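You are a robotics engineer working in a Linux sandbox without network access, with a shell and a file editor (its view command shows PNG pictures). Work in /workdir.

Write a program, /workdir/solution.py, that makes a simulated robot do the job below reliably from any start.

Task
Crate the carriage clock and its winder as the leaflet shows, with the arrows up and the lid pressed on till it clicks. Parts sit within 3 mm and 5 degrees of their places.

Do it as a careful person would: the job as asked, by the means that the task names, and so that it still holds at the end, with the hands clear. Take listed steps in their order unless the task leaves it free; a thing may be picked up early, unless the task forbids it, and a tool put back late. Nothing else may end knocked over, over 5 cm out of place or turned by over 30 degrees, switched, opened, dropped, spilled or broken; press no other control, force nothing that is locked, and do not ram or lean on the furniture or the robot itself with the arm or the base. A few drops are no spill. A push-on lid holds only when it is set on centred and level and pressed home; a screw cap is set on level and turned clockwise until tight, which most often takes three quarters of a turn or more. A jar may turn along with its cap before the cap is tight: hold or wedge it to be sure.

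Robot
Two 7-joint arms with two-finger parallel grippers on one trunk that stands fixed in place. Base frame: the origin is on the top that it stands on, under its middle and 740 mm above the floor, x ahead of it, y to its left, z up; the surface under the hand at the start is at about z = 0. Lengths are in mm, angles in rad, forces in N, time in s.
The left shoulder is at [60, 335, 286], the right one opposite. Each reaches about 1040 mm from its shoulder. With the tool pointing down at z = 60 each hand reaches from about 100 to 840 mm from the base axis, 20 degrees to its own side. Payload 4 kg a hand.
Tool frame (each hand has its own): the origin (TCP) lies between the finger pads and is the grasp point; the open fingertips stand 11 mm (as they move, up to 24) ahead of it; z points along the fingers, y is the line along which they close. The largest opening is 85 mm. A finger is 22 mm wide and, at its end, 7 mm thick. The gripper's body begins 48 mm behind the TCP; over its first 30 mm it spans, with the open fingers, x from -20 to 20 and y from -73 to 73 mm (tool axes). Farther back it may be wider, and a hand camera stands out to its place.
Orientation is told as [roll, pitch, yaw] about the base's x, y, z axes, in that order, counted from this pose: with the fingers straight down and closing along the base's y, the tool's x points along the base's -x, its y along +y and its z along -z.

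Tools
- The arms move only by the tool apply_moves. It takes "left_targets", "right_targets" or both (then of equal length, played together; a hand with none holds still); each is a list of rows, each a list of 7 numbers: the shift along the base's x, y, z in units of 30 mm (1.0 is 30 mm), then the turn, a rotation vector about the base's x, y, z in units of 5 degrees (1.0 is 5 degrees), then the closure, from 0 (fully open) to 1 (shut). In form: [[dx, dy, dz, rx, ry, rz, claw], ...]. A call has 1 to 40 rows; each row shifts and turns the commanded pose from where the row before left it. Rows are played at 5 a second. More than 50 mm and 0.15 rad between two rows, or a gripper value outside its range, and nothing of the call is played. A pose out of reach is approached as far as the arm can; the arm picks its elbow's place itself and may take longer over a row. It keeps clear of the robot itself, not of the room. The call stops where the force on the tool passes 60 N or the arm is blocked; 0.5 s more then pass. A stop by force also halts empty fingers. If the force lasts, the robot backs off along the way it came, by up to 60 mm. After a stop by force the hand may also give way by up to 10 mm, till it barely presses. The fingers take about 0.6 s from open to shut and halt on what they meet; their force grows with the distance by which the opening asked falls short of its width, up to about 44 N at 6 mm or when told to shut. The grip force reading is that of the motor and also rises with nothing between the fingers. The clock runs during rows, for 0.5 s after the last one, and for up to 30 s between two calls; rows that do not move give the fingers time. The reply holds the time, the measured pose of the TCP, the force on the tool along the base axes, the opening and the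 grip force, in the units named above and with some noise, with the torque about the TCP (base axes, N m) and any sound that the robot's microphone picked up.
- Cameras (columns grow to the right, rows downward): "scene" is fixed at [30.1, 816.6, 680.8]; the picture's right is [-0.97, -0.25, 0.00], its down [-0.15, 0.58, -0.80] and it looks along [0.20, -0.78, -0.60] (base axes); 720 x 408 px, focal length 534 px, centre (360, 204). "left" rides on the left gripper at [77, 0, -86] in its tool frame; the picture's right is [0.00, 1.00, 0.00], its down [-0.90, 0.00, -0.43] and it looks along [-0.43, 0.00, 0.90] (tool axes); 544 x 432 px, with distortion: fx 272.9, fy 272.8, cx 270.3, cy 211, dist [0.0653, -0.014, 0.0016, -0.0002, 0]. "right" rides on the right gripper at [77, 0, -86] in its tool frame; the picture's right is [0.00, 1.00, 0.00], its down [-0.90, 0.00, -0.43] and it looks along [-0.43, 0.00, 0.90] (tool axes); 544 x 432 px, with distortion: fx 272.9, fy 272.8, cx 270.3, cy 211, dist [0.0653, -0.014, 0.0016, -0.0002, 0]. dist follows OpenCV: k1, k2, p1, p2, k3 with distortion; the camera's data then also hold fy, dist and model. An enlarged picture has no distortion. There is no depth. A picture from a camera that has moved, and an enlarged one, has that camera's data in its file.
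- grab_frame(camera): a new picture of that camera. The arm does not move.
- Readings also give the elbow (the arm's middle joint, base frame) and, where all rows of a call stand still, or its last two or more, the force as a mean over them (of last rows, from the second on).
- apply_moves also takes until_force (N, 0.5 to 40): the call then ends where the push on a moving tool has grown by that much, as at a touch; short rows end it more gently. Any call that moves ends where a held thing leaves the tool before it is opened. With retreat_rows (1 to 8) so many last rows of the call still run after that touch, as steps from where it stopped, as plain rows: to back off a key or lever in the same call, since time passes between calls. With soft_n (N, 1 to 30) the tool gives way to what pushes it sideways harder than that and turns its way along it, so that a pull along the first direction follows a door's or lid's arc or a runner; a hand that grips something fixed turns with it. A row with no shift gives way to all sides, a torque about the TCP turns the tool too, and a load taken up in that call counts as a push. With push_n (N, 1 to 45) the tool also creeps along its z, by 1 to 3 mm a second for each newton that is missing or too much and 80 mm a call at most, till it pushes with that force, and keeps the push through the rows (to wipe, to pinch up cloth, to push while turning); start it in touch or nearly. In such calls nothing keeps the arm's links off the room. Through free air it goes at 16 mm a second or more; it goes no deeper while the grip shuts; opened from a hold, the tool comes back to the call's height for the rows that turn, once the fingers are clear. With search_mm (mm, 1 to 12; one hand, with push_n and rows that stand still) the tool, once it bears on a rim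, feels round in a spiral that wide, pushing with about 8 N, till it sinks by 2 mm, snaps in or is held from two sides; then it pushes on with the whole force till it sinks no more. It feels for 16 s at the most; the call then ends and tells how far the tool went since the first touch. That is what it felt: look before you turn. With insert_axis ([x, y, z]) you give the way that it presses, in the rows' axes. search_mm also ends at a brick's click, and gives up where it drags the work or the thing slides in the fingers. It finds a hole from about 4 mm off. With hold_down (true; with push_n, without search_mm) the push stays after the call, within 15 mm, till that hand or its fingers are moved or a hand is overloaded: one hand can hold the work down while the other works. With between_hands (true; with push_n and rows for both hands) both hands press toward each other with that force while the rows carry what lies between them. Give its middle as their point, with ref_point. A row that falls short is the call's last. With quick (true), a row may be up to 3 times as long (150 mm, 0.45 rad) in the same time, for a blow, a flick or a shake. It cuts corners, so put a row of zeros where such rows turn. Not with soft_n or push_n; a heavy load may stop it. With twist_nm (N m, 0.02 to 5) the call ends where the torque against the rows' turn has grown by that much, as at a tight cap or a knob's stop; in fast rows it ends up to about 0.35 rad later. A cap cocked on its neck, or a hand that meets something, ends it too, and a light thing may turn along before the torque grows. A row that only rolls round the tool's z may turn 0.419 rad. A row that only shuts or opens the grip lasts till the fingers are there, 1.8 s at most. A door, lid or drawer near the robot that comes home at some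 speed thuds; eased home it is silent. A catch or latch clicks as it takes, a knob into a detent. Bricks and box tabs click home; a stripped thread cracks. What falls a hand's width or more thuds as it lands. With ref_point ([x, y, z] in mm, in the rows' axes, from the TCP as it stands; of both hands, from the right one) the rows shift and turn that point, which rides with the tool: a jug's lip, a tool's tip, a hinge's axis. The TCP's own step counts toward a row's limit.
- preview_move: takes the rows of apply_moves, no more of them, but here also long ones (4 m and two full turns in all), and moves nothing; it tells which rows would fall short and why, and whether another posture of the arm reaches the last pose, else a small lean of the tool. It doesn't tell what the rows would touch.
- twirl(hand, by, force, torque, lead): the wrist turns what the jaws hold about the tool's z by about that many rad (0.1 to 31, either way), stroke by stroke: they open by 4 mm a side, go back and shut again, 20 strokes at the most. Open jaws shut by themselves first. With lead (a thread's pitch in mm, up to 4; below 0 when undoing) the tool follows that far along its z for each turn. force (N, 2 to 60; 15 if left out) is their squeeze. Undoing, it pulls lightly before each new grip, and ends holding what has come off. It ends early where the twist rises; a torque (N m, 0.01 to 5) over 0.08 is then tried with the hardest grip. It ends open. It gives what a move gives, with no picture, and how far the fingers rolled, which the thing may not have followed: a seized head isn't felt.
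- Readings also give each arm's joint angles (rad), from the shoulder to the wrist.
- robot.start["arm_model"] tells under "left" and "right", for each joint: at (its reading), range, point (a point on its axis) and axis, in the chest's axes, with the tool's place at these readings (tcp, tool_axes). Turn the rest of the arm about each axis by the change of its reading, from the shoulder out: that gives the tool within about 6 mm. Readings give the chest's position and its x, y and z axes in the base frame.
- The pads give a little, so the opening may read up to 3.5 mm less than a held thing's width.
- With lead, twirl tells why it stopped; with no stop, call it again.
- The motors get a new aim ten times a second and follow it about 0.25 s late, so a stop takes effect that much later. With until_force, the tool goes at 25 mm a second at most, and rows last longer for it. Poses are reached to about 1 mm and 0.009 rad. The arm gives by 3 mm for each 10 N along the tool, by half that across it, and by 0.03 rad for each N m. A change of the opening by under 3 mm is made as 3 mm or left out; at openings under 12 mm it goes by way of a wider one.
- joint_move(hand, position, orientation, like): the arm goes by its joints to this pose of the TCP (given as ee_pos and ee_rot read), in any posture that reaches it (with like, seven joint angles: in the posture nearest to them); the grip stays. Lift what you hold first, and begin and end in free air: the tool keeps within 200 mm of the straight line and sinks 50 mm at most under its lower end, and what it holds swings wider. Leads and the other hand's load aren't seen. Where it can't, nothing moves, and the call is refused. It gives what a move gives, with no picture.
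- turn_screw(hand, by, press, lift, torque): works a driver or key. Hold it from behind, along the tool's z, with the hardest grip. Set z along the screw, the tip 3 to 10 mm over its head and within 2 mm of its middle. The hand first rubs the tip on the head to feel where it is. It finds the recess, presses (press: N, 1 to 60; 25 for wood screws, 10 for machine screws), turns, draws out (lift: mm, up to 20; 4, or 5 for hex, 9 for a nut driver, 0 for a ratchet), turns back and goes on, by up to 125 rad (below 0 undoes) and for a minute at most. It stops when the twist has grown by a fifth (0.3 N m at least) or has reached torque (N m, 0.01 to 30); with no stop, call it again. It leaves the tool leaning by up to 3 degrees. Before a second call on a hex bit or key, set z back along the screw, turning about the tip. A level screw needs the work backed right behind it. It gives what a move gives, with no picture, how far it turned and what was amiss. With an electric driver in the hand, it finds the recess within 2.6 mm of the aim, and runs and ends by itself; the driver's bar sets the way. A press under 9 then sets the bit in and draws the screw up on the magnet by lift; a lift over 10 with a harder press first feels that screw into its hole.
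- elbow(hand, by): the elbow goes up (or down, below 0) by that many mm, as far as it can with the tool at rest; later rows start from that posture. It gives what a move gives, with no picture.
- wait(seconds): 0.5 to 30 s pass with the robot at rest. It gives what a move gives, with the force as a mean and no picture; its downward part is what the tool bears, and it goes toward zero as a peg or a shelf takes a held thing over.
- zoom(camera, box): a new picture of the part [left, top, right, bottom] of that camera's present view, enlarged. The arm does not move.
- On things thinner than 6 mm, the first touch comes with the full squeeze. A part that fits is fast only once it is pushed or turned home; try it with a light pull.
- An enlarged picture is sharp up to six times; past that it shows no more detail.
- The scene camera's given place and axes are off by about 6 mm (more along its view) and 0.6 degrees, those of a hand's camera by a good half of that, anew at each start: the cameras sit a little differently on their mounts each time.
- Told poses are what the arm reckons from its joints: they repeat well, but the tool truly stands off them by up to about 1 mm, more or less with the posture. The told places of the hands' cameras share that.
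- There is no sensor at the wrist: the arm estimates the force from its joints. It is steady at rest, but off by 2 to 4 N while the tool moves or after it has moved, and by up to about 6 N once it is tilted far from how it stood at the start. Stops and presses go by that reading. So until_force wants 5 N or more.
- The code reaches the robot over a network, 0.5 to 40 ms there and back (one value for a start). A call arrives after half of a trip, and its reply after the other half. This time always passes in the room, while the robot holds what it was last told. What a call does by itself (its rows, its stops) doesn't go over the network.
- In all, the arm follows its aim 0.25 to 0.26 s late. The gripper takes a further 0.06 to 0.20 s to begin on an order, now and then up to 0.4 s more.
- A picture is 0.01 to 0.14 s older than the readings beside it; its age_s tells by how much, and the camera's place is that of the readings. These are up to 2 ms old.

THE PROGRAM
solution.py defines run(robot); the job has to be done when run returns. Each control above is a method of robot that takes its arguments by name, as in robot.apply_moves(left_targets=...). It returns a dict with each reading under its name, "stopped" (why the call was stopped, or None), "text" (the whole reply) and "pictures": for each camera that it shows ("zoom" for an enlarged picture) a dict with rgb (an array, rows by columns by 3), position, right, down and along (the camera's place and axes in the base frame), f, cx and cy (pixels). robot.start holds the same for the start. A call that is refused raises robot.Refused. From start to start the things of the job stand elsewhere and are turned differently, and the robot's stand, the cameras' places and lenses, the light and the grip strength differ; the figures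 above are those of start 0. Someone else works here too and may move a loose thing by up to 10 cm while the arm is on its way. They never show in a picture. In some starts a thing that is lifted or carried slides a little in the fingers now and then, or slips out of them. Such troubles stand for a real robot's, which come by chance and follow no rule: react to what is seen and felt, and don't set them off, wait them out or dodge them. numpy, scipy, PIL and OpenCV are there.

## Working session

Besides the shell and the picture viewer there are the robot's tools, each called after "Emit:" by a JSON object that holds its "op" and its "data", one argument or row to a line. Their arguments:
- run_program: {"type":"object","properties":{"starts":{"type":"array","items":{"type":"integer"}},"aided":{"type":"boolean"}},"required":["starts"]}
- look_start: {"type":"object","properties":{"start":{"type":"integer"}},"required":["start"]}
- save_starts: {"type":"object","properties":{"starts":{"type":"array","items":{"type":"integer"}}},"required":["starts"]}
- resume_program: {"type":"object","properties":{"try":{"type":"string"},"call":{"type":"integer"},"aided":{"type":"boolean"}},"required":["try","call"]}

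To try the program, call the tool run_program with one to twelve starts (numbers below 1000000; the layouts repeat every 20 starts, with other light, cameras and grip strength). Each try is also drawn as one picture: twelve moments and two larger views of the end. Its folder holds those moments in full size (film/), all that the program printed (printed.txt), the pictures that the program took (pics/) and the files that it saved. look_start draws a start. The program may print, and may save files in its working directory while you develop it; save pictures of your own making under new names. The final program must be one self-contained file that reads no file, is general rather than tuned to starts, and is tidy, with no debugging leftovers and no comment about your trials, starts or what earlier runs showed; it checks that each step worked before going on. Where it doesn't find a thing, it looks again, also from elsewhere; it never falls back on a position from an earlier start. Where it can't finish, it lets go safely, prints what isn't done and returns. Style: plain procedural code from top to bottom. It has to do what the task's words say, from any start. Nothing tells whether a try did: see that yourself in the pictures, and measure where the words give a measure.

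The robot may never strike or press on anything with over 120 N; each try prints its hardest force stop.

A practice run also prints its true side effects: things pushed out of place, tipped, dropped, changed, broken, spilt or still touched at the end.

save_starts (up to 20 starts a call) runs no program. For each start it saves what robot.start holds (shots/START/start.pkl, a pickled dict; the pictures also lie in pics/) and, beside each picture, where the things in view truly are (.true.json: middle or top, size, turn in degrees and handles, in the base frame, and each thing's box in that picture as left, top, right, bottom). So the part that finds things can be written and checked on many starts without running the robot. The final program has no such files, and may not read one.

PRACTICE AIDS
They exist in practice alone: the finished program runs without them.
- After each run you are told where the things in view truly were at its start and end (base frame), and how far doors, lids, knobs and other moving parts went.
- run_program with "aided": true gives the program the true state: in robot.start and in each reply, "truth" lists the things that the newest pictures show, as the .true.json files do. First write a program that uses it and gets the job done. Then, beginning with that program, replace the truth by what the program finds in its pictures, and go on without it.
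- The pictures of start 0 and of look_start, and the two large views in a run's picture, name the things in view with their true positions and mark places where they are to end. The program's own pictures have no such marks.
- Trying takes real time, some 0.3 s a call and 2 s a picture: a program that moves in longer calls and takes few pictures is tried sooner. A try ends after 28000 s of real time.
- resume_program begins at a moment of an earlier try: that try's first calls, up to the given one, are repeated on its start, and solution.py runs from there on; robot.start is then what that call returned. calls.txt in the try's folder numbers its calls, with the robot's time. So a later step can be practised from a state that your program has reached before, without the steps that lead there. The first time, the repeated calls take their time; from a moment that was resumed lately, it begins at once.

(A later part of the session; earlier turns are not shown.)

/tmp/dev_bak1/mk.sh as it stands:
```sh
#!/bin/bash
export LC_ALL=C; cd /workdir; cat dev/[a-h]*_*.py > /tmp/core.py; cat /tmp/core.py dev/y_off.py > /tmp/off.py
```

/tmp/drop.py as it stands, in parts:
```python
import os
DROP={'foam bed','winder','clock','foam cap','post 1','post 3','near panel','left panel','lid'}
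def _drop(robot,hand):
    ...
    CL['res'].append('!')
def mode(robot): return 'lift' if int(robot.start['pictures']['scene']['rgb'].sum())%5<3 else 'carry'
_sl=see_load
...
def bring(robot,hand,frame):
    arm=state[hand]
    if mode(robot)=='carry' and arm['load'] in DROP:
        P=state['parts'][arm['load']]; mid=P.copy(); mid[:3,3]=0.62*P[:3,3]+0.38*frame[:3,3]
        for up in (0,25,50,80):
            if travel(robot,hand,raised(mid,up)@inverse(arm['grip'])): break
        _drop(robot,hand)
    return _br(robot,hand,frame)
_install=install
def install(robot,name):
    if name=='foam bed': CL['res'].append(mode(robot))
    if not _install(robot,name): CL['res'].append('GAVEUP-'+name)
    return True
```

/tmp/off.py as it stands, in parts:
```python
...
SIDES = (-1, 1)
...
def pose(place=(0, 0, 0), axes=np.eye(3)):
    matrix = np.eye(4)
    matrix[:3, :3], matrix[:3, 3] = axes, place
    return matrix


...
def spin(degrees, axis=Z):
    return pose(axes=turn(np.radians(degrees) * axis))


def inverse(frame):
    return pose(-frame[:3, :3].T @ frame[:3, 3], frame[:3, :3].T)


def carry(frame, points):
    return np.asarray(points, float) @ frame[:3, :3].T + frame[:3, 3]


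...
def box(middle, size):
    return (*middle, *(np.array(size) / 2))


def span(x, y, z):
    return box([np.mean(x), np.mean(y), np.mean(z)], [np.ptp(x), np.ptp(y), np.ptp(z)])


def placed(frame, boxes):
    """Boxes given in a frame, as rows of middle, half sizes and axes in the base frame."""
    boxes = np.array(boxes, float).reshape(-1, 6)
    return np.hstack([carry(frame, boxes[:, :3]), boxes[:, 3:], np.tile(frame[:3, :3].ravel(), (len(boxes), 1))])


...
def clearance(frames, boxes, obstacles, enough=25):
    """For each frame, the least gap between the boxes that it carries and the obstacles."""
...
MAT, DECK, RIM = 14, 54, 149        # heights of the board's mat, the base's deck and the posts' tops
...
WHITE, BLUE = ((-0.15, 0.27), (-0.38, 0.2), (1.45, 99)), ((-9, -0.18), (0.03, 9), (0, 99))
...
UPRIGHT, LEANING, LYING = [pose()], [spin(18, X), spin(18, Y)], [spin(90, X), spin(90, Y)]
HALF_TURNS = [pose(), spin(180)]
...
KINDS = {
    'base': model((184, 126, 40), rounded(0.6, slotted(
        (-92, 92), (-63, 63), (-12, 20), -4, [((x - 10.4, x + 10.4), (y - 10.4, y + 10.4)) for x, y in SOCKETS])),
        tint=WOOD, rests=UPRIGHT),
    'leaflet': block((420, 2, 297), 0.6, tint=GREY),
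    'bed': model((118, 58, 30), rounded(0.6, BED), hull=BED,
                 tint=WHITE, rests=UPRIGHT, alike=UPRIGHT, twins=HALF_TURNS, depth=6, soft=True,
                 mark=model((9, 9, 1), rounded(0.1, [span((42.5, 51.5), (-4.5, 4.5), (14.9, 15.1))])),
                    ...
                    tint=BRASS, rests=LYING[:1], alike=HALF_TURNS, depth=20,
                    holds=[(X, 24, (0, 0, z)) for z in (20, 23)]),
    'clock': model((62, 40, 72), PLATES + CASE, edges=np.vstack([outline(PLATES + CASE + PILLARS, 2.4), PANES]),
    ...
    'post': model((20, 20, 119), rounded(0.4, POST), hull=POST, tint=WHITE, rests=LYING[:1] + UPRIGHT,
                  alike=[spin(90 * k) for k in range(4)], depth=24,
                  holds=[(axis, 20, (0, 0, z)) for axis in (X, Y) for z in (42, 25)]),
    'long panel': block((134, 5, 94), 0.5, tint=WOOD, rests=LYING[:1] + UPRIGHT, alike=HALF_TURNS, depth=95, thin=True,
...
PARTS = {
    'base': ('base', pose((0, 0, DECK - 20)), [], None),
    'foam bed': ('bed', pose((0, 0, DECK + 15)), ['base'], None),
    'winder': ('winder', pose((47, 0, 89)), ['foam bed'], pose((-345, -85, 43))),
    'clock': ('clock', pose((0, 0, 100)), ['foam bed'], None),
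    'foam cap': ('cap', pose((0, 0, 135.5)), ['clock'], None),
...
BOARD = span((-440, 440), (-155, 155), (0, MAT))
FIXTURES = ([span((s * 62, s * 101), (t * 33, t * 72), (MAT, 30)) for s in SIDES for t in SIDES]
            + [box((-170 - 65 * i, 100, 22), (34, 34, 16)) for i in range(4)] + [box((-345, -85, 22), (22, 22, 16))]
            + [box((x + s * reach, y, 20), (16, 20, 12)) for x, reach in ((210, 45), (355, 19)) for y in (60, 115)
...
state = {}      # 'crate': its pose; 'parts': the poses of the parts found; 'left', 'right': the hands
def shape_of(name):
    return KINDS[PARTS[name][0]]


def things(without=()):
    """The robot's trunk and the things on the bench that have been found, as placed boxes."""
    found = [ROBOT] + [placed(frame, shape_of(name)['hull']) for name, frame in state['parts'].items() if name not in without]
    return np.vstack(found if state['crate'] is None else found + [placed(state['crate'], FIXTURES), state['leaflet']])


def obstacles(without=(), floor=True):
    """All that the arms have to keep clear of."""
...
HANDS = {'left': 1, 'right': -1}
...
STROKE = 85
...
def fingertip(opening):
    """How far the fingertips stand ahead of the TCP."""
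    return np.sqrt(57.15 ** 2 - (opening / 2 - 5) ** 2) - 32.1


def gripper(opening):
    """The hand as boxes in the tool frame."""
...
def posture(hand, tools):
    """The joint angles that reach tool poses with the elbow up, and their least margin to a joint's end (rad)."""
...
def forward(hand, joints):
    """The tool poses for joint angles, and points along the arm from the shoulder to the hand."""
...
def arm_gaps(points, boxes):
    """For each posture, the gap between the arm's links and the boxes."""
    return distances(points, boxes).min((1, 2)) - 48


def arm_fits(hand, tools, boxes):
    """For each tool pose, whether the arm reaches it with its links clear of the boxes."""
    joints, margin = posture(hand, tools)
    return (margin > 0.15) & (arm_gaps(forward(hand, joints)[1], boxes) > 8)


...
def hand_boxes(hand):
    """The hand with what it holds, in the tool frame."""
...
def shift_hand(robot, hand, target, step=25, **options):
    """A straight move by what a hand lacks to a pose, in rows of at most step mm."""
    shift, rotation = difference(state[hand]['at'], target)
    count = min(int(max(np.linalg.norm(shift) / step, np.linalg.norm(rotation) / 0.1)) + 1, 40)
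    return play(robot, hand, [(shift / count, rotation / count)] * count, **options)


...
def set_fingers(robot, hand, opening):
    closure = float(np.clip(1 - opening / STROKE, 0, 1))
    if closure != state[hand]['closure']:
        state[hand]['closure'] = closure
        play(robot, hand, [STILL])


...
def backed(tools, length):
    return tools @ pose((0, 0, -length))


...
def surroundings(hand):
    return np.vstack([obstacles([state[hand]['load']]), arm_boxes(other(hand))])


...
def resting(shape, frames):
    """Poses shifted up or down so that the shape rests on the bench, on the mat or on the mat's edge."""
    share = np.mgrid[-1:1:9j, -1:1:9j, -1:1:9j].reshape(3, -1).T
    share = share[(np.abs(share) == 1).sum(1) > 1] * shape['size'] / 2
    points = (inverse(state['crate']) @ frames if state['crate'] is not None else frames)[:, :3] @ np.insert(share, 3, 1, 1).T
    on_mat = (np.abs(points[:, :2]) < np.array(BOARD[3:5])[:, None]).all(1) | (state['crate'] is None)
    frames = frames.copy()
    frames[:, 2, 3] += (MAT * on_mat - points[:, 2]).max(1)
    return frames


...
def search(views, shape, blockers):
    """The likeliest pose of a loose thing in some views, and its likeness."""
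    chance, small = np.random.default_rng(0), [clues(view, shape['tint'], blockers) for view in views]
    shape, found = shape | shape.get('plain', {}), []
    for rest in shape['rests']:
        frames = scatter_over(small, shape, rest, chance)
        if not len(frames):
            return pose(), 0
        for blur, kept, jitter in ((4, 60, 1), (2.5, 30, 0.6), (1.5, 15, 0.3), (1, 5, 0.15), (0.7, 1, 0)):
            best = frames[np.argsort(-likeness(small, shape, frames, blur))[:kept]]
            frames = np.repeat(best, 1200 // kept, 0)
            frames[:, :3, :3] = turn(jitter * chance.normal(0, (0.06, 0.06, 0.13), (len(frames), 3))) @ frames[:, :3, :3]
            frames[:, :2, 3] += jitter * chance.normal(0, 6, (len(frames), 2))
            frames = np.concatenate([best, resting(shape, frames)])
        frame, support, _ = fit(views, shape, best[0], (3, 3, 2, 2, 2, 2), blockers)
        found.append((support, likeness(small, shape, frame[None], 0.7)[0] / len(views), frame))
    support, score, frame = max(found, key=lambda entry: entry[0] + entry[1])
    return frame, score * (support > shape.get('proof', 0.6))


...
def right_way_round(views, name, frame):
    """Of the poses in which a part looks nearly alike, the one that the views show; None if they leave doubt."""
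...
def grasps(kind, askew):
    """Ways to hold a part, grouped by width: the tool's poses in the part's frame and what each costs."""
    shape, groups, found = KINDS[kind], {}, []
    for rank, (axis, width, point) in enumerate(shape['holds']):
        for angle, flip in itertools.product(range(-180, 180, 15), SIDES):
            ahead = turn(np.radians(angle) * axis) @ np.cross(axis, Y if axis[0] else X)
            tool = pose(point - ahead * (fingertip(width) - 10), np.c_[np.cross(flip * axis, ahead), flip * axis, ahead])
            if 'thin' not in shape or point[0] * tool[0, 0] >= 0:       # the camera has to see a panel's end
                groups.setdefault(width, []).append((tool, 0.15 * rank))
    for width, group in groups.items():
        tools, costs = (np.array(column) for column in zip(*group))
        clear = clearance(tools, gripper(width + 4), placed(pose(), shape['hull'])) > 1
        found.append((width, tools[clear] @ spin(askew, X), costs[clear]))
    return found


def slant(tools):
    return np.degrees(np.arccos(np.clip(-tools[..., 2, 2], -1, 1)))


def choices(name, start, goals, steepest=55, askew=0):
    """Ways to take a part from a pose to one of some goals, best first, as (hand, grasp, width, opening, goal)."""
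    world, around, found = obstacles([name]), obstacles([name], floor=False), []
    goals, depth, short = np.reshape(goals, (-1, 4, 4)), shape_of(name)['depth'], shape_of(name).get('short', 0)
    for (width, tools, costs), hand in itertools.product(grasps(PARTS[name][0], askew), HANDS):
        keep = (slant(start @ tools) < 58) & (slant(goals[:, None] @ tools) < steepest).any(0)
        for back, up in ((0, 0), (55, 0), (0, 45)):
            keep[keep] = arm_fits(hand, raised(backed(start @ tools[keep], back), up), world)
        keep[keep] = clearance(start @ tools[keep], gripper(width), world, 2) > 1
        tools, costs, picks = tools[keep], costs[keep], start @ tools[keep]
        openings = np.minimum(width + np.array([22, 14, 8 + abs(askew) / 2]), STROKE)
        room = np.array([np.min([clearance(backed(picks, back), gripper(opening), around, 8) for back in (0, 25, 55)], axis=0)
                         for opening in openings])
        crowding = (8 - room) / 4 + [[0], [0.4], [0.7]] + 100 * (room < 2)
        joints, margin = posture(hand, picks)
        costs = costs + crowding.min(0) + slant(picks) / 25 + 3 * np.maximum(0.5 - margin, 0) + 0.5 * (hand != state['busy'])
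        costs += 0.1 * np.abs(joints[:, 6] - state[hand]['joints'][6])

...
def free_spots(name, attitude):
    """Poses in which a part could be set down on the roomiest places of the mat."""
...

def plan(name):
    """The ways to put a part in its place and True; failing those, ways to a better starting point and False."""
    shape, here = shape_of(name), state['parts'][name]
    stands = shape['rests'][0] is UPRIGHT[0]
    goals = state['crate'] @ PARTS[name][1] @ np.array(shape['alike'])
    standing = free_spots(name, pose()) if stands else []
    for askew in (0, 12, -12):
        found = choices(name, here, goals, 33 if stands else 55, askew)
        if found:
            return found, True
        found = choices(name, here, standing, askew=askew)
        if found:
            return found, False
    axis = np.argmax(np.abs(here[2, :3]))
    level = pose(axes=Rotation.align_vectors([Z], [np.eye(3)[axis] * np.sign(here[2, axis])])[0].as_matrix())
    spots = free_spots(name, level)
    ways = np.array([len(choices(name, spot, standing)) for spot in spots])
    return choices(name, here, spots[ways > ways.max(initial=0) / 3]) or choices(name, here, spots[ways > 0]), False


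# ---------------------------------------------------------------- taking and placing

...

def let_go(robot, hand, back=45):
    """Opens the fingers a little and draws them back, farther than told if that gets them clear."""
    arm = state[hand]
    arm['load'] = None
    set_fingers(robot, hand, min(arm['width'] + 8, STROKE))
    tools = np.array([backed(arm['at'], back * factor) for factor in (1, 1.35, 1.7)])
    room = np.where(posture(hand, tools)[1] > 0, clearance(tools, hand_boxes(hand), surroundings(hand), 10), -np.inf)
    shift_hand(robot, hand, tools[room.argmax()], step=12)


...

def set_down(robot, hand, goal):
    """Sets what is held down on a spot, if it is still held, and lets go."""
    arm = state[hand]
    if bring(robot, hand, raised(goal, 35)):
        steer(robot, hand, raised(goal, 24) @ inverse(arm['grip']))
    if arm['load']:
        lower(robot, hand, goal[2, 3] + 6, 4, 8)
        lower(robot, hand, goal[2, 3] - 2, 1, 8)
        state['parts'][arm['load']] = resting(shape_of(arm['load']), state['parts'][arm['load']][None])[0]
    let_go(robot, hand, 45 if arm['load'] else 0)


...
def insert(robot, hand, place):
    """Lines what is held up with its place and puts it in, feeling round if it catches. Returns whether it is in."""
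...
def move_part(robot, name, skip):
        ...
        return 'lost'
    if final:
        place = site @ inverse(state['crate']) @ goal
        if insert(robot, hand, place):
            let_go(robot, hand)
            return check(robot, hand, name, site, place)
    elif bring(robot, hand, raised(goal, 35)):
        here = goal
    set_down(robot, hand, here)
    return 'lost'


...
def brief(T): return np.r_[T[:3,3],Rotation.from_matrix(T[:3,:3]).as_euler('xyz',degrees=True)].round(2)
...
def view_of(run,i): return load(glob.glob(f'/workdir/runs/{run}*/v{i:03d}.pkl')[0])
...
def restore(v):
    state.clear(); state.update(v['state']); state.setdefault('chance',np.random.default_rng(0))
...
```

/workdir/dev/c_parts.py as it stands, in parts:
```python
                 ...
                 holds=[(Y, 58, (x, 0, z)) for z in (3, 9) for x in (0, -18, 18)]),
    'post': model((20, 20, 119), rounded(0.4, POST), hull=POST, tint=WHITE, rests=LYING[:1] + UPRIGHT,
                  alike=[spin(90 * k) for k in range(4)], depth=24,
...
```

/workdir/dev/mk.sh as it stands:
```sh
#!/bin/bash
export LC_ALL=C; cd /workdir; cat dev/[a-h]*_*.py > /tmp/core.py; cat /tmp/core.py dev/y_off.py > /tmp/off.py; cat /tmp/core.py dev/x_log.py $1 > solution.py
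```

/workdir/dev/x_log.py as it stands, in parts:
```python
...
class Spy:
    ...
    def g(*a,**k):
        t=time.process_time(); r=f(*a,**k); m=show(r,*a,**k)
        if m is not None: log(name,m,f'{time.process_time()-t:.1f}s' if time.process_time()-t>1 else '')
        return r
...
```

View /tmp/m1.png

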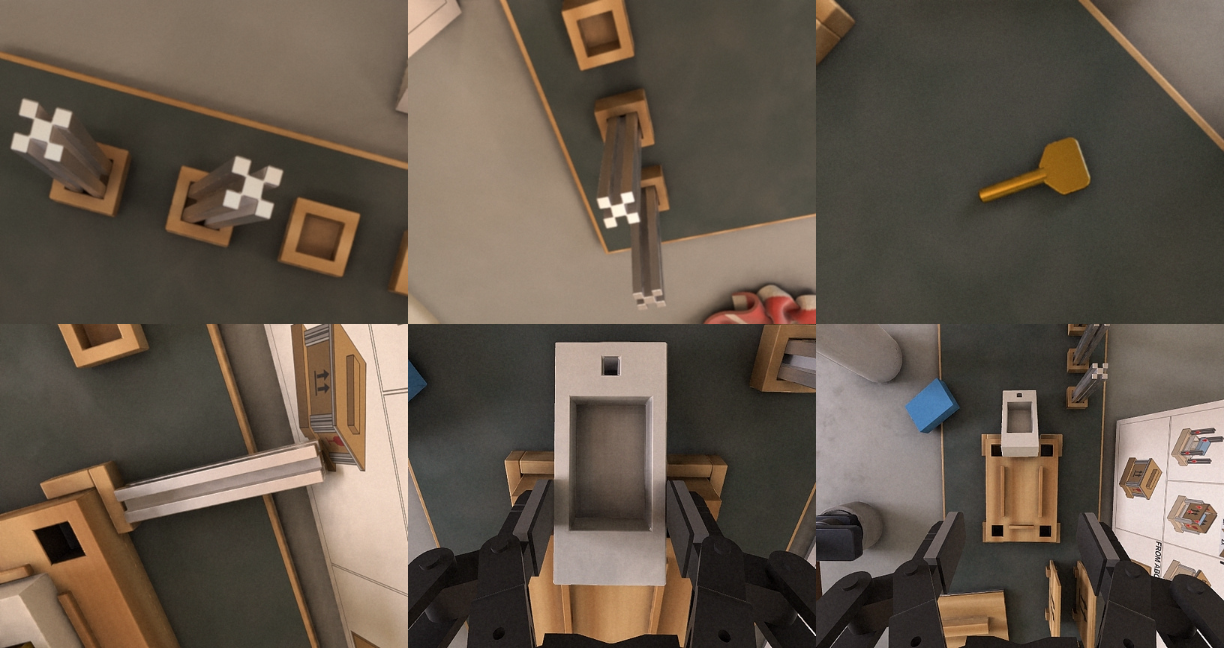

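```bash
cd /workdir && cp -r dev dev_bak_036 && python - <<'E'
def sub(f,a,b):
    s=open(f).read(); assert s.count(a)==1,(f,a,s.count(a)); open(f,'w').write(s.replace(a,b))
sub('dev/c_parts.py',"holds=[(X, 24, (0, 0, z)) for z in (20, 23)]),","holds=[(X, 24, (0, 0, z)) for z in (20, 23)] + [(X, 24, (0, 13 * s, 16.5)) for s in SIDES]),")
sub('dev/c_parts.py',"""                  alike=[spin(90 * k) for k in range(4)], depth=24,
                  holds=[(axis, 20, (0, 0, z)) for axis in (X, Y) for z in (42, 25)]),""",
"""                  alike=[spin(90 * k) @ spin(flip, X) for k in range(4) for flip in (0, 180)], depth=24,
                  holds=[(axis, 20, (0, 0, z)) for axis in (X, Y) for z in (42, 25)]
                  + [(axis, 20, 7 * s * np.cross(axis, Z) + z * Z) for axis in (X, Y) for s in SIDES for z in (42, -42)]),""")
sub('dev/c_parts.py',"tint=WHITE, rests=UPRIGHT, alike=UPRIGHT, twins=HALF_TURNS","tint=WHITE, rests=UPRIGHT + LEANING, alike=UPRIGHT, twins=HALF_TURNS")
sub('dev/c_parts.py',"""FIXTURES = ([span((s * 62, s * 101), (t * 33, t * 72), (MAT, 30)) for s in SIDES for t in SIDES]
            + [box(""","""CLEATS = [span((s * 62, s * 101), (t * 33, t * 72), (MAT, 30)) for s in SIDES for t in SIDES]
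GROUND = np.array([BOARD, *CLEATS, span((-92, 92), (-63, 63), (MAT, DECK))])      # what a loose thing may lie on
FIXTURES = (CLEATS + [box(""")
sub('dev/ef_find.py','''    """Poses shifted up or down so that the shape rests on the bench, on the mat or on the mat's edge."""''','''    """Poses shifted up or down so that the shape rests on the bench, the mat or the crate base."""''')
sub('dev/ef_find.py','''    points = (inverse(state['crate']) @ frames if state['crate'] is not None else frames)[:, :3] @ np.insert(share, 3, 1, 1).T
    on_mat = (np.abs(points[:, :2]) < np.array(BOARD[3:5])[:, None]).all(1) | (state['crate'] is None)
    frames = frames.copy()
    frames[:, 2, 3] += (MAT * on_mat - points[:, 2]).max(1)
    return frames
''','''    points, floor, frames = frames[:, :3] @ np.insert(share, 3, 1, 1).T, MAT, frames.copy()
    if state['crate'] is not None:
        x, y, _ = carry(inverse(state['crate']), points.transpose(2, 0, 1)).T
        floor = np.max([(z + h) * (np.abs(x - a) < u) * (np.abs(y - b) < v) for a, b, z, u, v, h in GROUND], axis=0)
    frames[:, 2, 3] += (floor - points[:, 2]).max(1)
    return frames
''')
sub('dev/ef_find.py',"return frame, score * (support > shape.get('proof', 0.6))","return frame, (score + 2 * max(support - 0.8, 0)) * (support > shape.get('proof', 0.6))")
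sub('dev/g_plan.py','''        clear = clearance(tools, gripper(width + 4), placed(pose(), shape['hull'])) > 1
''','''        hull, pads = placed(pose(), shape['hull']), placed(pose(), [box((0, 0, fingertip(width) - 17), (22, width, 34))])
        clear = (clearance(tools, gripper(width + 4), hull) > 1) & (clearance(tools, pads, hull) < -3)
''')
sub('dev/h_work.py','''def let_go(robot, hand, back=45):
    """Opens the fingers a little and draws them back, farther than told if that gets them clear."""
    arm = state[hand]
    arm['load'] = None
    set_fingers(robot, hand, min(arm['width'] + 8, STROKE))
    tools = np.array([backed(arm['at'], back * factor) for factor in (1, 1.35, 1.7)])
    room = np.where(posture(hand, tools)[1] > 0, clearance(tools, hand_boxes(hand), surroundings(hand), 10), -np.inf)
    shift_hand(robot, hand, tools[room.argmax()], step=12)
''','''def let_go(robot, hand):
    """Opens the fingers a little and draws them back till they stand clear."""
    arm = state[hand]
    arm['load'] = None
    set_fingers(robot, hand, min(arm['width'] + 8, STROKE))
    tools, world = np.array([backed(arm['at'], back) for back in (45, 60, 75, 0)]), surroundings(hand)
    joints, margin = posture(hand, tools)
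    room = np.minimum(clearance(tools, hand_boxes(hand), world, 10), arm_gaps(forward(hand, joints)[1], world) + 5)
    shift_hand(robot, hand, tools[np.argmax(room - (0, 0, 0, 5) - 100 * (margin < 0))], step=12)
''')
sub('dev/h_work.py','''def set_down(robot, hand, goal):
    """Sets what is held down on a spot, if it is still held, and lets go."""''','''def set_down(robot, hand, name, goal):
    """Sets a part down on a spot, if it is still held, and lets go."""''')
sub('dev/h_work.py','''        state['parts'][arm['load']] = resting(shape_of(arm['load']), state['parts'][arm['load']][None])[0]
    let_go(robot, hand, 45 if arm['load'] else 0)
''','''    state['parts'][name] = resting(shape_of(name), state['parts'][name][None])[0]
    let_go(robot, hand)
''')
sub('dev/h_work.py',"set_down(robot, hand, here)","set_down(robot, hand, name, here)")
E
bash dev/mk.sh; sed -n '/^BOARD/,/^ROOM/p' dev/c_parts.py
cat > /tmp/t1.py <<'E'
exec(open('/tmp/off.py').read())
for k in KINDS:
    if 'holds' in KINDS[k]: print(k,[(w,len(t)) for w,t,c in grasps(k,0)])
for run,ids,name in (('037_start82',(134,135),'post 3'),('037_start82',(137,),'post 3'),('037_start82',(147,148),'post 3'),('037_start85',(40,41),'winder'),('037_start85',(45,46),'winder'),('037_start85',(137,138),'post 1'),('037_start85',(140,141),'post 1'),
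   ('037_start88',(17,),'foam bed'),('037_start88',(23,24),'foam bed'),('037_start92',(17,18),'foam bed'),('037_start92',(19,),'foam bed'),('037_start92',(24,25),'foam bed'),('037_start96',(18,19),'foam bed'),('037_start96',(20,),'foam bed')):
    V=[view_of(run,i) for i in ids]; restore(V[-1]); t=time.time()
    f,s=search(V,shape_of(name),things([name])); r=''
    if len(ids)>1 and s>.25:
        if 'mark' in shape_of(name):
            f2=right_way_round(V,name,f); r='rwr '+str(f2 is not None); f=f if f2 is None else f2
        state['parts'][name]=f; o,fin=plan(name); r+=f' plan {len(o)} {fin}'
    print(run,ids,name,round(s,2),brief(inverse(state['crate'])@f),r,f'{time.time()-t:.1f}s')
E
python /tmp/t1.py
```

```text
BOARD = span((-440, 440), (-155, 155), (0, MAT))
CLEATS = [span((s * 62, s * 101), (t * 33, t * 72), (MAT, 30)) for s in SIDES for t in SIDES]
GROUND = np.array([BOARD, *CLEATS, span((-92, 92), (-63, 63), (MAT, DECK))])      # what a loose thing may lie on
FIXTURES = (CLEATS + [box((-170 - 65 * i, 100, 22), (34, 34, 16)) for i in range(4)] + [box((-345, -85, 22), (22, 22, 16))]
            + [box((x + s * reach, y, 20), (16, 20, 12)) for x, reach in ((210, 45), (355, 19)) for y in (60, 115)
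               for s in SIDES])
ROOM = ([span((-900, 900), (60, 420), (654, 1200)), span((-900, 900), (64, 105), (642, 654))]       # shelf
bed [(58, 252), (27, 12)]
winder [(24, 160)]
clock [(40, 214), (62, 378), (72, 144)]
cap [(58, 256)]
post [(20, 476)]
long panel [(5, 22)]
short panel [(5, 34)]
lid [(22, 68)]
037_start82 (134, 135) post 3 0.0 [-574.25   63.74    9.03   91.42    3.2     8.68]  1.3s
037_start82 (137,) post 3 0.16 [-279.67  109.27   74.13    8.02   -1.18    1.82]  0.9s
037_start82 (147, 148) post 3 0.28 [-290.28   99.2    77.21   -0.38    8.83   -0.27]  plan 262 True 1.2s
037_start85 (40, 41) winder 0.24 [-208.07  -81.25   19.21   94.15    0.05  -30.79]  0.3s
037_start85 (45, 46) winder 0.38 [-208.04  -79.96   17.24   88.9     3.62  -24.41]  plan 0 False 0.8s
037_start85 (137, 138) post 1 0.6 [-67.03 129.37  42.44  95.09   0.96   1.24]  plan 0 False 2.1s
037_start85 (140, 141) post 1 0.37 [-74.7  132.27  32.56  82.17   4.51 178.39]  plan 0 False 2.2s
037_start88 (17,) foam bed 1.01 [-117.87   -2.64   56.02    0.31   29.3  -179.07]  1.3s
037_start88 (23, 24) foam bed 0.93 [-118.27   -3.34   56.64    0.4    28.95 -178.84] rwr True plan 81 True 2.5s
037_start92 (17, 18) foam bed 0.0 [-62.98 177.41  35.23   5.17  10.97 173.03]  2.6s
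037_start92 (19,) foam bed 0.38 [-102.09   51.15   57.31   26.76   11.71 -133.7 ]  1.2s
037_start92 (24, 25) foam bed 0.78 [-102.81   48.92   64.11   24.24   28.23 -136.22] rwr True plan 24 True 2.6s
037_start96 (18, 19) foam bed 0.07 [149.18  73.88  67.53   3.25   2.55   3.26]  2.3s
037_start96 (20,) foam bed 0.0 [-98.06   6.31  86.25   7.57  15.21  80.92]  1.1s
```

```bash
cd /workdir && cat > /tmp/t2.py <<'E'
exec(open('/tmp/off.py').read())
for run,ids,name in (('037_start85',(45,46),'winder'),('037_start85',(140,141),'post 1')):
    V=[view_of(run,i) for i in ids]; restore(V[-1])
    f,s=search(V,shape_of(name),things([name])); state['parts'][name]=start=f
    world, around = obstacles([name]), obstacles([name], floor=False)
    goals=state['crate'] @ PARTS[name][1] @ np.array(shape_of(name)['alike'])
    for w,tools,c in grasps(PARTS[name][0],0):
        keep = (slant(start @ tools) < 58) & (slant(goals[:, None] @ tools) < 55).any(0)
        for t in tools[keep]:
            print(name,t[:3,3].round(1),'slant',slant(start@t).round(),'fits',[arm_fits(h,(start@t)[None],world)[0] for h in HANDS],'cl',clearance((start@t)[None],gripper(w),world).round(1),clearance((start@t)[None],gripper(w+8),around).round(1),
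              'put',[(int(slant(g@t)),[int(arm_fits(h,(g@t)[None],world)[0]) for h in HANDS],float(clearance((g@t)[None],gripper(w+8),world)[0].round(1))) for g in goals if slant(g@t)<55])
E
python /tmp/t2.py | sed 's/np.True_/1/g; s/np.False_/0/g' | cut -c1-220
```

```text
winder [ 0.  10.3 30.3] slant 44.0 fits [0, 0] cl [-79.5] [-79.5] put [(45, [1, 1], 12.9), (45, [0, 0], 12.9)]
winder [ 0.  10.3 30.3] slant 44.0 fits [0, 0] cl [-61.6] [-61.6] put [(45, [1, 1], 12.9), (45, [0, 0], 12.9)]
winder [ 0.  10.3 33.3] slant 44.0 fits [0, 0] cl [-76.8] [-76.8] put [(45, [1, 1], 15.9), (45, [0, 0], 15.9)]
winder [ 0.  10.3 33.3] slant 44.0 fits [0, 0] cl [-62.8] [-62.8] put [(45, [1, 1], 15.9), (45, [0, 0], 15.9)]
winder [ 0.  -2.7 26.8] slant 44.0 fits [0, 0] cl [-80.] [-80.] put [(45, [1, 1], 9.4), (45, [0, 0], 9.4)]
winder [ 0.  -2.7 26.8] slant 44.0 fits [0, 0] cl [-61.] [-61.] put [(45, [1, 1], 9.4), (45, [0, 0], 9.4)]
winder [ 0.  23.3 26.8] slant 44.0 fits [0, 0] cl [-78.3] [-78.3] put [(45, [1, 1], 9.4), (45, [0, 0], 9.4)]
winder [ 0.  23.3 26.8] slant 44.0 fits [0, 0] cl [-59.3] [-59.3] put [(45, [1, 1], 9.4), (45, [0, 0], 9.4)]
post 1 [ 0.  10.5 31.5] slant 53.0 fits [0, 0] cl [-4.2] [-4.2] put [(45, [1, 1], -25.8), (45, [1, 0], -22.4), (45, [0, 0], -21.0), (45, [0, 0], -33.1)]
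post 1 [ 0.  10.5 31.5] slant 53.0 fits [0, 0] cl [-32.2] [-32.2] put [(45, [1, 0], -25.8), (45, [1, 0], -22.4), (45, [0, 0], -21.0), (45, [0, 0], -33.1)]
post 1 [ 0.  10.5 52.5] slant 37.0 fits [0, 0] cl [-50.9] [-50.9] put [(45, [1, 1], 3.8), (45, [1, 1], -4.9), (45, [1, 1], -4.9), (45, [1, 1], 14.0)]
post 1 [ 0.  10.5 52.5] slant 37.0 fits [0, 0] cl [-50.9] [-50.9] put [(45, [1, 1], 3.8), (45, [1, 1], -4.9), (45, [1, 1], -4.9), (45, [1, 1], 14.0)]
post 1 [ 0.   7.4 54.8] slant 52.0 fits [0, 0] cl [-27.] [-27.4] put [(29, [1, 1], 2.8), (29, [1, 1], 3.5), (29, [1, 1], -0.5), (29, [1, 1], 14.2)]
post 1 [ 0.   7.4 54.8] slant 52.0 fits [0, 0] cl [-37.6] [-37.6] put [(29, [1, 1], 2.8), (29, [1, 1], 3.5), (29, [1, 1], -0.5), (29, [1, 1], 14.2)]
post 1 [ 0.  10.5 14.5] slant 53.0 fits [0, 0] cl [-12.3] [-12.3] put [(45, [1, 1], -25.8), (45, [1, 0], -5.4), (45, [0, 0], -4.0), (45, [0, 0], -33.1)]
post 1 [ 0.  10.5 14.5] slant 53.0 fits [0, 0] cl [-31.8] [-31.8] put [(45, [1, 0], -25.8), (45, [1, 0], -5.4), (45, [0, 0], -4.0), (45, [0, 0], -33.1)]
post 1 [ 0.  10.5 35.5] slant 37.0 fits [0, 0] cl [-43.8] [-43.8] put [(45, [1, 1], 3.9), (45, [0, 1], -19.3), (45, [1, 1], -21.9), (45, [1, 1], 14.0)]
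post 1 [ 0.  10.5 35.5] slant 37.0 fits [0, 0] cl [-43.8] [-43.8] put [(45, [1, 1], 3.9), (45, [0, 1], -19.3), (45, [1, 1], -21.9), (45, [1, 1], -1.5)]
post 1 [ 0.   7.4 37.8] slant 52.0 fits [0, 0] cl [-38.6] [-38.6] put [(29, [1, 1], 4.7), (29, [1, 1], -8.6), (29, [1, 1], -13.4), (29, [1, 1], 17.0)]
post 1 [ 0.   7.4 37.8] slant 52.0 fits [0, 0] cl [-38.6] [-38.6] put [(29, [1, 1], 4.7), (29, [1, 1], -8.6), (29, [1, 1], -13.4), (29, [1, 1], 17.0)]
post 1 [ 0.  17.5 31.5] slant 53.0 fits [0, 0] cl [0.8] [0.8] put [(45, [0, 1], -25.8), (45, [1, 0], -22.4), (45, [0, 0], -21.0), (45, [0, 0], -33.1)]
post 1 [ 0.  17.5 31.5] slant 53.0 fits [0, 0] cl [-31.8] [-31.8] put [(45, [0, 0], -25.8), (45, [1, 0], -22.4), (45, [0, 0], -21.0), (45, [0, 0], -33.1)]
post 1 [ 0.  17.5 52.5] slant 37.0 fits [0, 0] cl [-53.8] [-53.8] put [(45, [1, 1], 7.1), (45, [1, 1], -5.0), (45, [0, 1], -4.9), (45, [0, 1], 21.0)]
post 1 [ 0.  17.5 52.5] slant 37.0 fits [0, 0] cl [-53.8] [-53.8] put [(45, [1, 1], 7.1), (45, [1, 1], -5.0), (45, [0, 1], -4.9), (45, [0, 1], 14.2)]
post 1 [ 0.  14.4 54.8] slant 52.0 fits [0, 0] cl [-29.] [-28.8] put [(29, [1, 1], 7.1), (29, [1, 1], 1.1), (29, [1, 1], -0.5), (29, [1, 1], 21.2)]
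post 1 [ 0.  14.4 54.8] slant 52.0 fits [0, 0] cl [-33.6] [-33.6] put [(29, [1, 1], 7.1), (29, [1, 1], 1.1), (29, [1, 1], -0.5), (29, [1, 1], 21.2)]
post 1 [  0.   17.5 -52.5] slant 53.0 fits [0, 0] cl [-18.4] [-18.4] put [(45, [0, 1], -4.9), (45, [0, 1], 14.2), (45, [1, 1], 7.1), (45, [1, 1], -5.0)]
post 1 [  0.   17.5 -52.5] slant 53.0 fits [0, 0] cl [-30.] [-30.] put [(45, [0, 1], -4.9), (45, [0, 1], 21.0), (45, [1, 1], 7.1), (45, [1, 1], -5.0)]
post 1 [  0.   17.5 -31.5] slant 37.0 fits [0, 0] cl [-30.9] [-30.9] put [(45, [0, 0], -21.0), (45, [0, 0], -33.1), (45, [0, 0], -25.8), (45, [1, 0], -22.4)]
post 1 [  0.   17.5 -31.5] slant 37.0 fits [0, 0] cl [3.6] [4.] put [(45, [0, 0], -21.0), (45, [0, 0], -33.1), (45, [0, 1], -25.8), (45, [1, 0], -22.4)]
post 1 [  0.   14.4 -29.2] slant 52.0 fits [0, 0] cl [-27.7] [-27.7] put [(29, [1, 1], -20.2), (29, [1, 1], -30.5), (29, [1, 1], -25.7), (29, [1, 1], -20.2)]
post 1 [ 0.   3.5 31.5] slant 53.0 fits [0, 0] cl [-9.1] [-9.1] put [(45, [1, 1], -25.8), (45, [1, 0], -22.4), (45, [0, 0], -21.0), (45, [0, 0], -33.0)]
post 1 [ 0.   3.5 31.5] slant 53.0 fits [0, 0] cl [-32.4] [-32.4] put [(45, [1, 0], -25.8), (45, [1, 0], -22.4), (45, [0, 0], -21.0), (45, [0, 0], -33.0)]
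post 1 [ 0.   3.5 52.5] slant 37.0 fits [0, 0] cl [-46.9] [-46.9] put [(45, [1, 1], -0.5), (45, [1, 1], -2.3), (45, [1, 1], -4.8), (45, [1, 1], 7.0)]
post 1 [ 0.   3.5 52.5] slant 37.0 fits [0, 0] cl [-46.9] [-46.9] put [(45, [1, 1], -0.5), (45, [1, 1], -2.3), (45, [1, 1], -4.8), (45, [1, 1], 7.0)]
post 1 [ 0.   0.4 54.8] slant 52.0 fits [0, 0] cl [-28.5] [-28.6] put [(29, [1, 1], -0.5), (29, [1, 1], 5.9), (29, [1, 1], 0.8), (29, [1, 1], 7.2)]
post 1 [ 0.   0.4 54.8] slant 52.0 fits [0, 0] cl [-40.4] [-40.4] put [(29, [1, 1], -0.5), (29, [1, 1], 5.9), (29, [1, 1], 0.8), (29, [1, 1], 7.2)]
post 1 [  0.    3.5 -52.5] slant 53.0 fits [0, 0] cl [-28.2] [-28.2] put [(45, [1, 1], -4.8), (45, [1, 1], 7.0), (45, [1, 1], -0.5), (45, [1, 1], -2.3)]
post 1 [  0.    3.5 -52.5] slant 53.0 fits [0, 0] cl [-34.1] [-34.1] put [(45, [1, 1], -4.8), (45, [1, 1], 7.0), (45, [1, 1], -0.5), (45, [1, 1], -2.3)]
post 1 [  0.    3.5 -31.5] slant 37.0 fits [0, 0] cl [-38.6] [-38.6] put [(45, [0, 0], -21.0), (45, [0, 0], -33.0), (45, [1, 0], -25.8), (45, [1, 0], -22.4)]
post 1 [  0.    3.5 -31.5] slant 37.0 fits [0, 0] cl [-10.] [-0.7] put [(45, [0, 0], -21.0), (45, [0, 0], -33.0), (45, [1, 1], -25.8), (45, [1, 0], -22.4)]
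```

```bash
cd /workdir && python - <<'E'
def sub(f,a,b):
    s=open(f).read(); assert s.count(a)==1,(f,a,s.count(a)); open(f,'w').write(s.replace(a,b))
sub('dev/c_parts.py',"[(X, 24, (0, 13 * s, 16.5)) for s in SIDES]","[(X, 24, (0, y, 16.5)) for y in (-8, 8, -13, 13)]")
sub('dev/g_plan.py',"gripper(width), world, 2) > 1\n        tools, costs, picks","gripper(width), world, 2) > 0\n        tools, costs, picks")
s=open('dev/g_plan.py').read(); i=s.index('def plan(name)')
s=s[:i]+'''def plan(name):
    """The ways to put a part in its place and True; failing those, ways to a better starting point and False."""
    shape, here = shape_of(name), state['parts'][name]
    stands = shape['rests'][0] is UPRIGHT[0]
    goals = state['crate'] @ PARTS[name][1] @ np.array(shape['alike'])
    onward = free_spots(name, pose()) if stands else goals
    for askew in (0, 12, -12):
        found = choices(name, here, goals, 33 if stands else 55, askew)
        if found:
            return found, True
        found = choices(name, here, onward, askew=askew)
        if found:
            return found, False
    axis = np.argmax(np.abs(here[2, :3]))
    if axis == 2 and not stands:
        return [], False
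    level = pose(axes=Rotation.align_vectors([Z], [np.eye(3)[axis] * np.sign(here[2, axis])])[0].as_matrix())
    spots = free_spots(name, level)
    ways = np.array([len(choices(name, spot, onward)) for spot in spots])
    return choices(name, here, spots[ways > ways.max(initial=0) / 3]) or choices(name, here, spots[ways > 0]), False
'''
open('dev/g_plan.py','w').write(s)
E
bash dev/mk.sh; python /tmp/t1.py | grep -v "foam bed"; cat > /tmp/t3.py <<'E'
exec(open('/tmp/off.py').read())
rng=np.random.default_rng(1)
for run,vid,name in (('037_start85',46,'winder'),('037_start85',141,'post 1'),('037_start93',120,'post 3')):
    restore(view_of(run,vid)); res=[]
    for k in range(14):
        while True:
            p=carry(state['crate'],(rng.uniform(-400,-60),rng.uniform(-150,120),30))
            f=resting(shape_of(name),(pose(p)@spin(rng.uniform(0,360))@spin(90,X))[None])[0]
            if clearance(f[None],placed(pose(),shape_of(name)['hull']),things([name]))[0]>0: break
        state['parts'][name]=f; t=time.time(); o,fin=plan(name); res.append(f"{len(o)}{'F' if fin else ''}({time.time()-t:.0f}s)")
    print(name,*res)
E
python /tmp/t3.py
```

```text
bed [(58, 252), (27, 12)]
winder [(24, 256)]
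clock [(40, 214), (62, 378), (72, 144)]
cap [(58, 256)]
post [(20, 476)]
long panel [(5, 22)]
short panel [(5, 34)]
lid [(22, 68)]
037_start82 (134, 135) post 3 0.0 [-574.25   63.74    9.03   91.42    3.2     8.68]  1.1s
037_start82 (137,) post 3 0.16 [-279.67  109.27   74.13    8.02   -1.18    1.82]  0.7s
037_start82 (147, 148) post 3 0.28 [-290.28   99.2    77.21   -0.38    8.83   -0.27]  plan 262 True 1.0s
037_start85 (40, 41) winder 0.24 [-208.07  -81.25   19.21   94.15    0.05  -30.79]  0.2s
037_start85 (45, 46) winder 0.38 [-208.04  -79.96   17.24   88.9     3.62  -24.41]  plan 1 False 0.8s
037_start85 (137, 138) post 1 0.6 [-67.03 129.37  42.44  95.09   0.96   1.24]  plan 28 False 1.8s
037_start85 (140, 141) post 1 0.37 [-74.7  132.27  32.56  82.17   4.51 178.39]  plan 25 False 2.1s
winder 2(1s) 3(1s) 1(1s) 1F(0s) 1F(0s) 1(1s) 1(1s) 0(1s) 1(1s) 0(1s) 1(1s) 1(1s) 1(1s) 1(1s)
post 1 14(1s) 11(1s) 10(1s) 1F(0s) 23(1s) 25(1s) 2F(0s) 7(1s) 16(1s) 17(1s) 0(1s) 6(0s) 19(0s) 17(0s)
post 3 0(0s) 0(0s) 0(0s) 0(0s) 0(0s) 2F(0s) 0(0s) 0(1s) 0(1s) 0(1s) 0(1s) 0(1s) 0(1s) 0(1s)
```

```bash
cd /workdir && sed -i "s/hull=POST, tint=WHITE, rests=LYING\[:1\] + UPRIGHT,/hull=POST, tint=WHITE, rests=UPRIGHT + LYING[:1],/" dev/c_parts.py && bash dev/mk.sh && python /tmp/t3.py; cat dev/y_sim.py | head -70; grep -h "plan post" runs/03[3-6]*/log.txt | grep -o "slant [0-9/]*" | sort | uniq -c
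```

```text
winder 2(1s) 3(1s) 1(1s) 1F(0s) 1F(0s) 1(1s) 1(1s) 0(1s) 1(1s) 0(1s) 1(1s) 1(1s) 1(1s) 1(1s)
post 1 10(1s) 15(1s) 9(1s) 6(1s) 20(1s) 12(1s) 1(1s) 6(1s) 4(1s) 8(1s) 0(1s) 2(1s) 8(1s) 10(1s)
post 3 14(1s) 4(0s) 6(1s) 6(1s) 34(1s) 22(1s) 7(0s) 7(0s) 1(1s) 26(1s) 2(0s) 30(1s) 7(0s) 36(0s)
# kinematic dry run of the whole job: python dev/y_sim.py layouts [seed]
exec(open('/tmp/off.py').read()); exec(open('/workdir/dev/y_fake.py').read())
S={k%20:v for k,v in pickle.load(open('/workdir/dev/survey.pkl','rb')).items()}
TN={'foam bed':'foam bed','clock':'carriage clock','foam cap':'foam cap','lid':'crate lid'}
OUT=[]; PROB=[]
see_part=lambda *a:True
see_site=lambda *a:state['crate']
see_load=lambda r,h:state[h]['load'] is not None
look=lambda *a,**k:None
def insert(robot,hand,place):
    shift_hand(robot,hand,raised(place,shape_of(state[hand]['load']).get('short',0))@inverse(state[hand]['grip'])); return True
def check(robot,hand,name,site,place): state['parts'][name]=place; return 'placed'
def squeeze(robot,hand,name):
    arm,frame=state[hand],state['parts'][name]; set_fingers(robot,hand,arm['width']); arm.update(load=name,grip=inverse(arm['at'])@frame)
def locate(robot,name,loose):
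    shape,frame=shape_of(name),state['parts'][name]; n=0
    level=unit(frame[:3,:3].T[np.argsort(np.abs(frame[2,:3])-0.2*np.array([1,0,2]))[:2]]*(1,1,0))
    for side in (level[0],-level[0],level[1],-level[1]):
        n+=bool(go_and_see(robot,corners_of(name)[1::2],150+max(shape['size']),unit(Z+0.7*side),[name]))
        if n==2: break
    else: OUT.append('NOVIEW')
    state['parts'][name]=resting(shape,frame[None])[0]
    return True
_route=route
def route(hand,end,world,margin):
    t=time.process_time(); r=_route(hand,end,world,margin); t=time.process_time()-t
    if r is None or t>.7: PROB.append((pickle.dumps({k:({a:b for a,b in x.items() if a!='lens'} if k in HANDS else x) for k,x in state.items()}),hand,end,world))
    if r is None and margin<10: OUT.append('X'+hand[0]+'L'*bool(state[hand]['load']))
    return r
_plan=plan
def plan(name):
    t=time.process_time(); f,final=_plan(name); t=time.process_time()-t
    if not f: OUT.append(name+':NONE')
    else:
        h,g,w,o,G=f[0]; sl=slant(state['parts'][name]@g),slant(G@g)
        if max(sl)>25 or not final: OUT.append(f'{name[-5:]}:{h[0]} n{len(f)} w{w} o{o:.0f} {sl[0]:.0f}/{sl[1]:.0f}'+('' if final else ' '+str(brief(inverse(state["crate"])@G)[[0,1,5]].round().astype(int).tolist()))+(f' {t:.0f}s' if t>3 else ''))
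    return f,final
def simulate(n,seed):
    OUT.clear(); T=truths(n); R=Fake(n); begin(R); draw_back(R); rng=np.random.default_rng(seed*100+n); state['chance']=rng
    set_crate(pose((*T['crate base']['centre'][:2],34))@spin(-90))
    if 'crate leaflet' in T: state['leaflet']=placed(pose((*T['crate leaflet']['centre'][:2],0))@spin(-90)@pose((0,0,132.5))@spin(-27,X),[box((0,0,0),(430,12,300))])
    for k,tn in TN.items():
        t=T[tn]; F=pose(t['centre'])@spin(t['yaw'])
        if t['tilt']>80: F=F@spin(180*(seed%2))@spin(-90 if n in(3,5) else 90,X)
        elif t['tilt'] and n in S:
            F=max((search([dict(v,rgb=v['rgb'].astype(np.float32))],shape_of(k),things([k])) for v in S[n][2:7]),key=lambda e:e[1])[0]
            if np.linalg.norm(F[:3,3]-t['centre'])>12: F=pose(t['centre'])@spin(t['yaw'])
        state['parts'][k]=F
    if seed>1:
        k=rng.choice(list(TN))
        for _ in range(50):
            F=resting(shape_of(k),(pose(np.r_[rng.uniform(-70,70,2),0])@state['parts'][k]@spin(0))[None])
            if clearance(F,placed(pose(),shape_of(k)['hull']),things([k]))[0]>8: state['parts'][k]=F[0]; OUT.append('moved '+k); break
    t0=time.process_time()
    for name in list(PARTS)[1:]:
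        if not install(R,name): OUT.append(name+' FAILED'); break
    for h in HANDS:
        if not park(R,h): OUT.append('NOPARK')
    return f"{n}/{seed} t{R.t:.0f} cpu{time.process_time()-t0:.0f} "+' | '.join(OUT),list(PROB)
def job(a): PROB.clear(); return simulate(*a)
if __name__=='__main__':
    from multiprocessing import Pool
    allp=[]
    for line,p in Pool(2).imap(job,[(n,s) for n in eval(sys.argv[1]) for s in eval(sys.argv[2])]): print(line,flush=True); allp+=p
    pickle.dump(allp,open('/tmp/probs.pkl','wb'))
     88 slant 0/0
```

```bash
cd /workdir && python - <<'E'
s=open('/tmp/drop.py').read()
s=s.replace("'clock','foam cap','post 1','post 3','near panel','left panel','lid'}","'post 1','post 3'}").replace("%5<3 else","%5<0 else")
s=s[:s.index('_install=install')]+'''_install=install
def install(robot,name):
    if name not in ('foam bed','winder','post 1','post 3') or name=='winder' and CL['res'][-1].startswith('GAVEUP'): return True
    if not _install(robot,name): CL['res'].append('GAVEUP-'+name)
    return True
ATTEMPTS=6
'''
s=s.replace("mid[:3,3]=0.62*P[:3,3]+0.38*frame[:3,3]","w=0.15+0.1*(int(robot.start['pictures']['scene']['rgb'].sum())%4); mid[:3,3]=(1-w)*P[:3,3]+w*frame[:3,3]")
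open('/tmp/drop2.py','w').write(s)
E
bash dev/mk.sh /tmp/drop2.py
```

```text
(no output)
```

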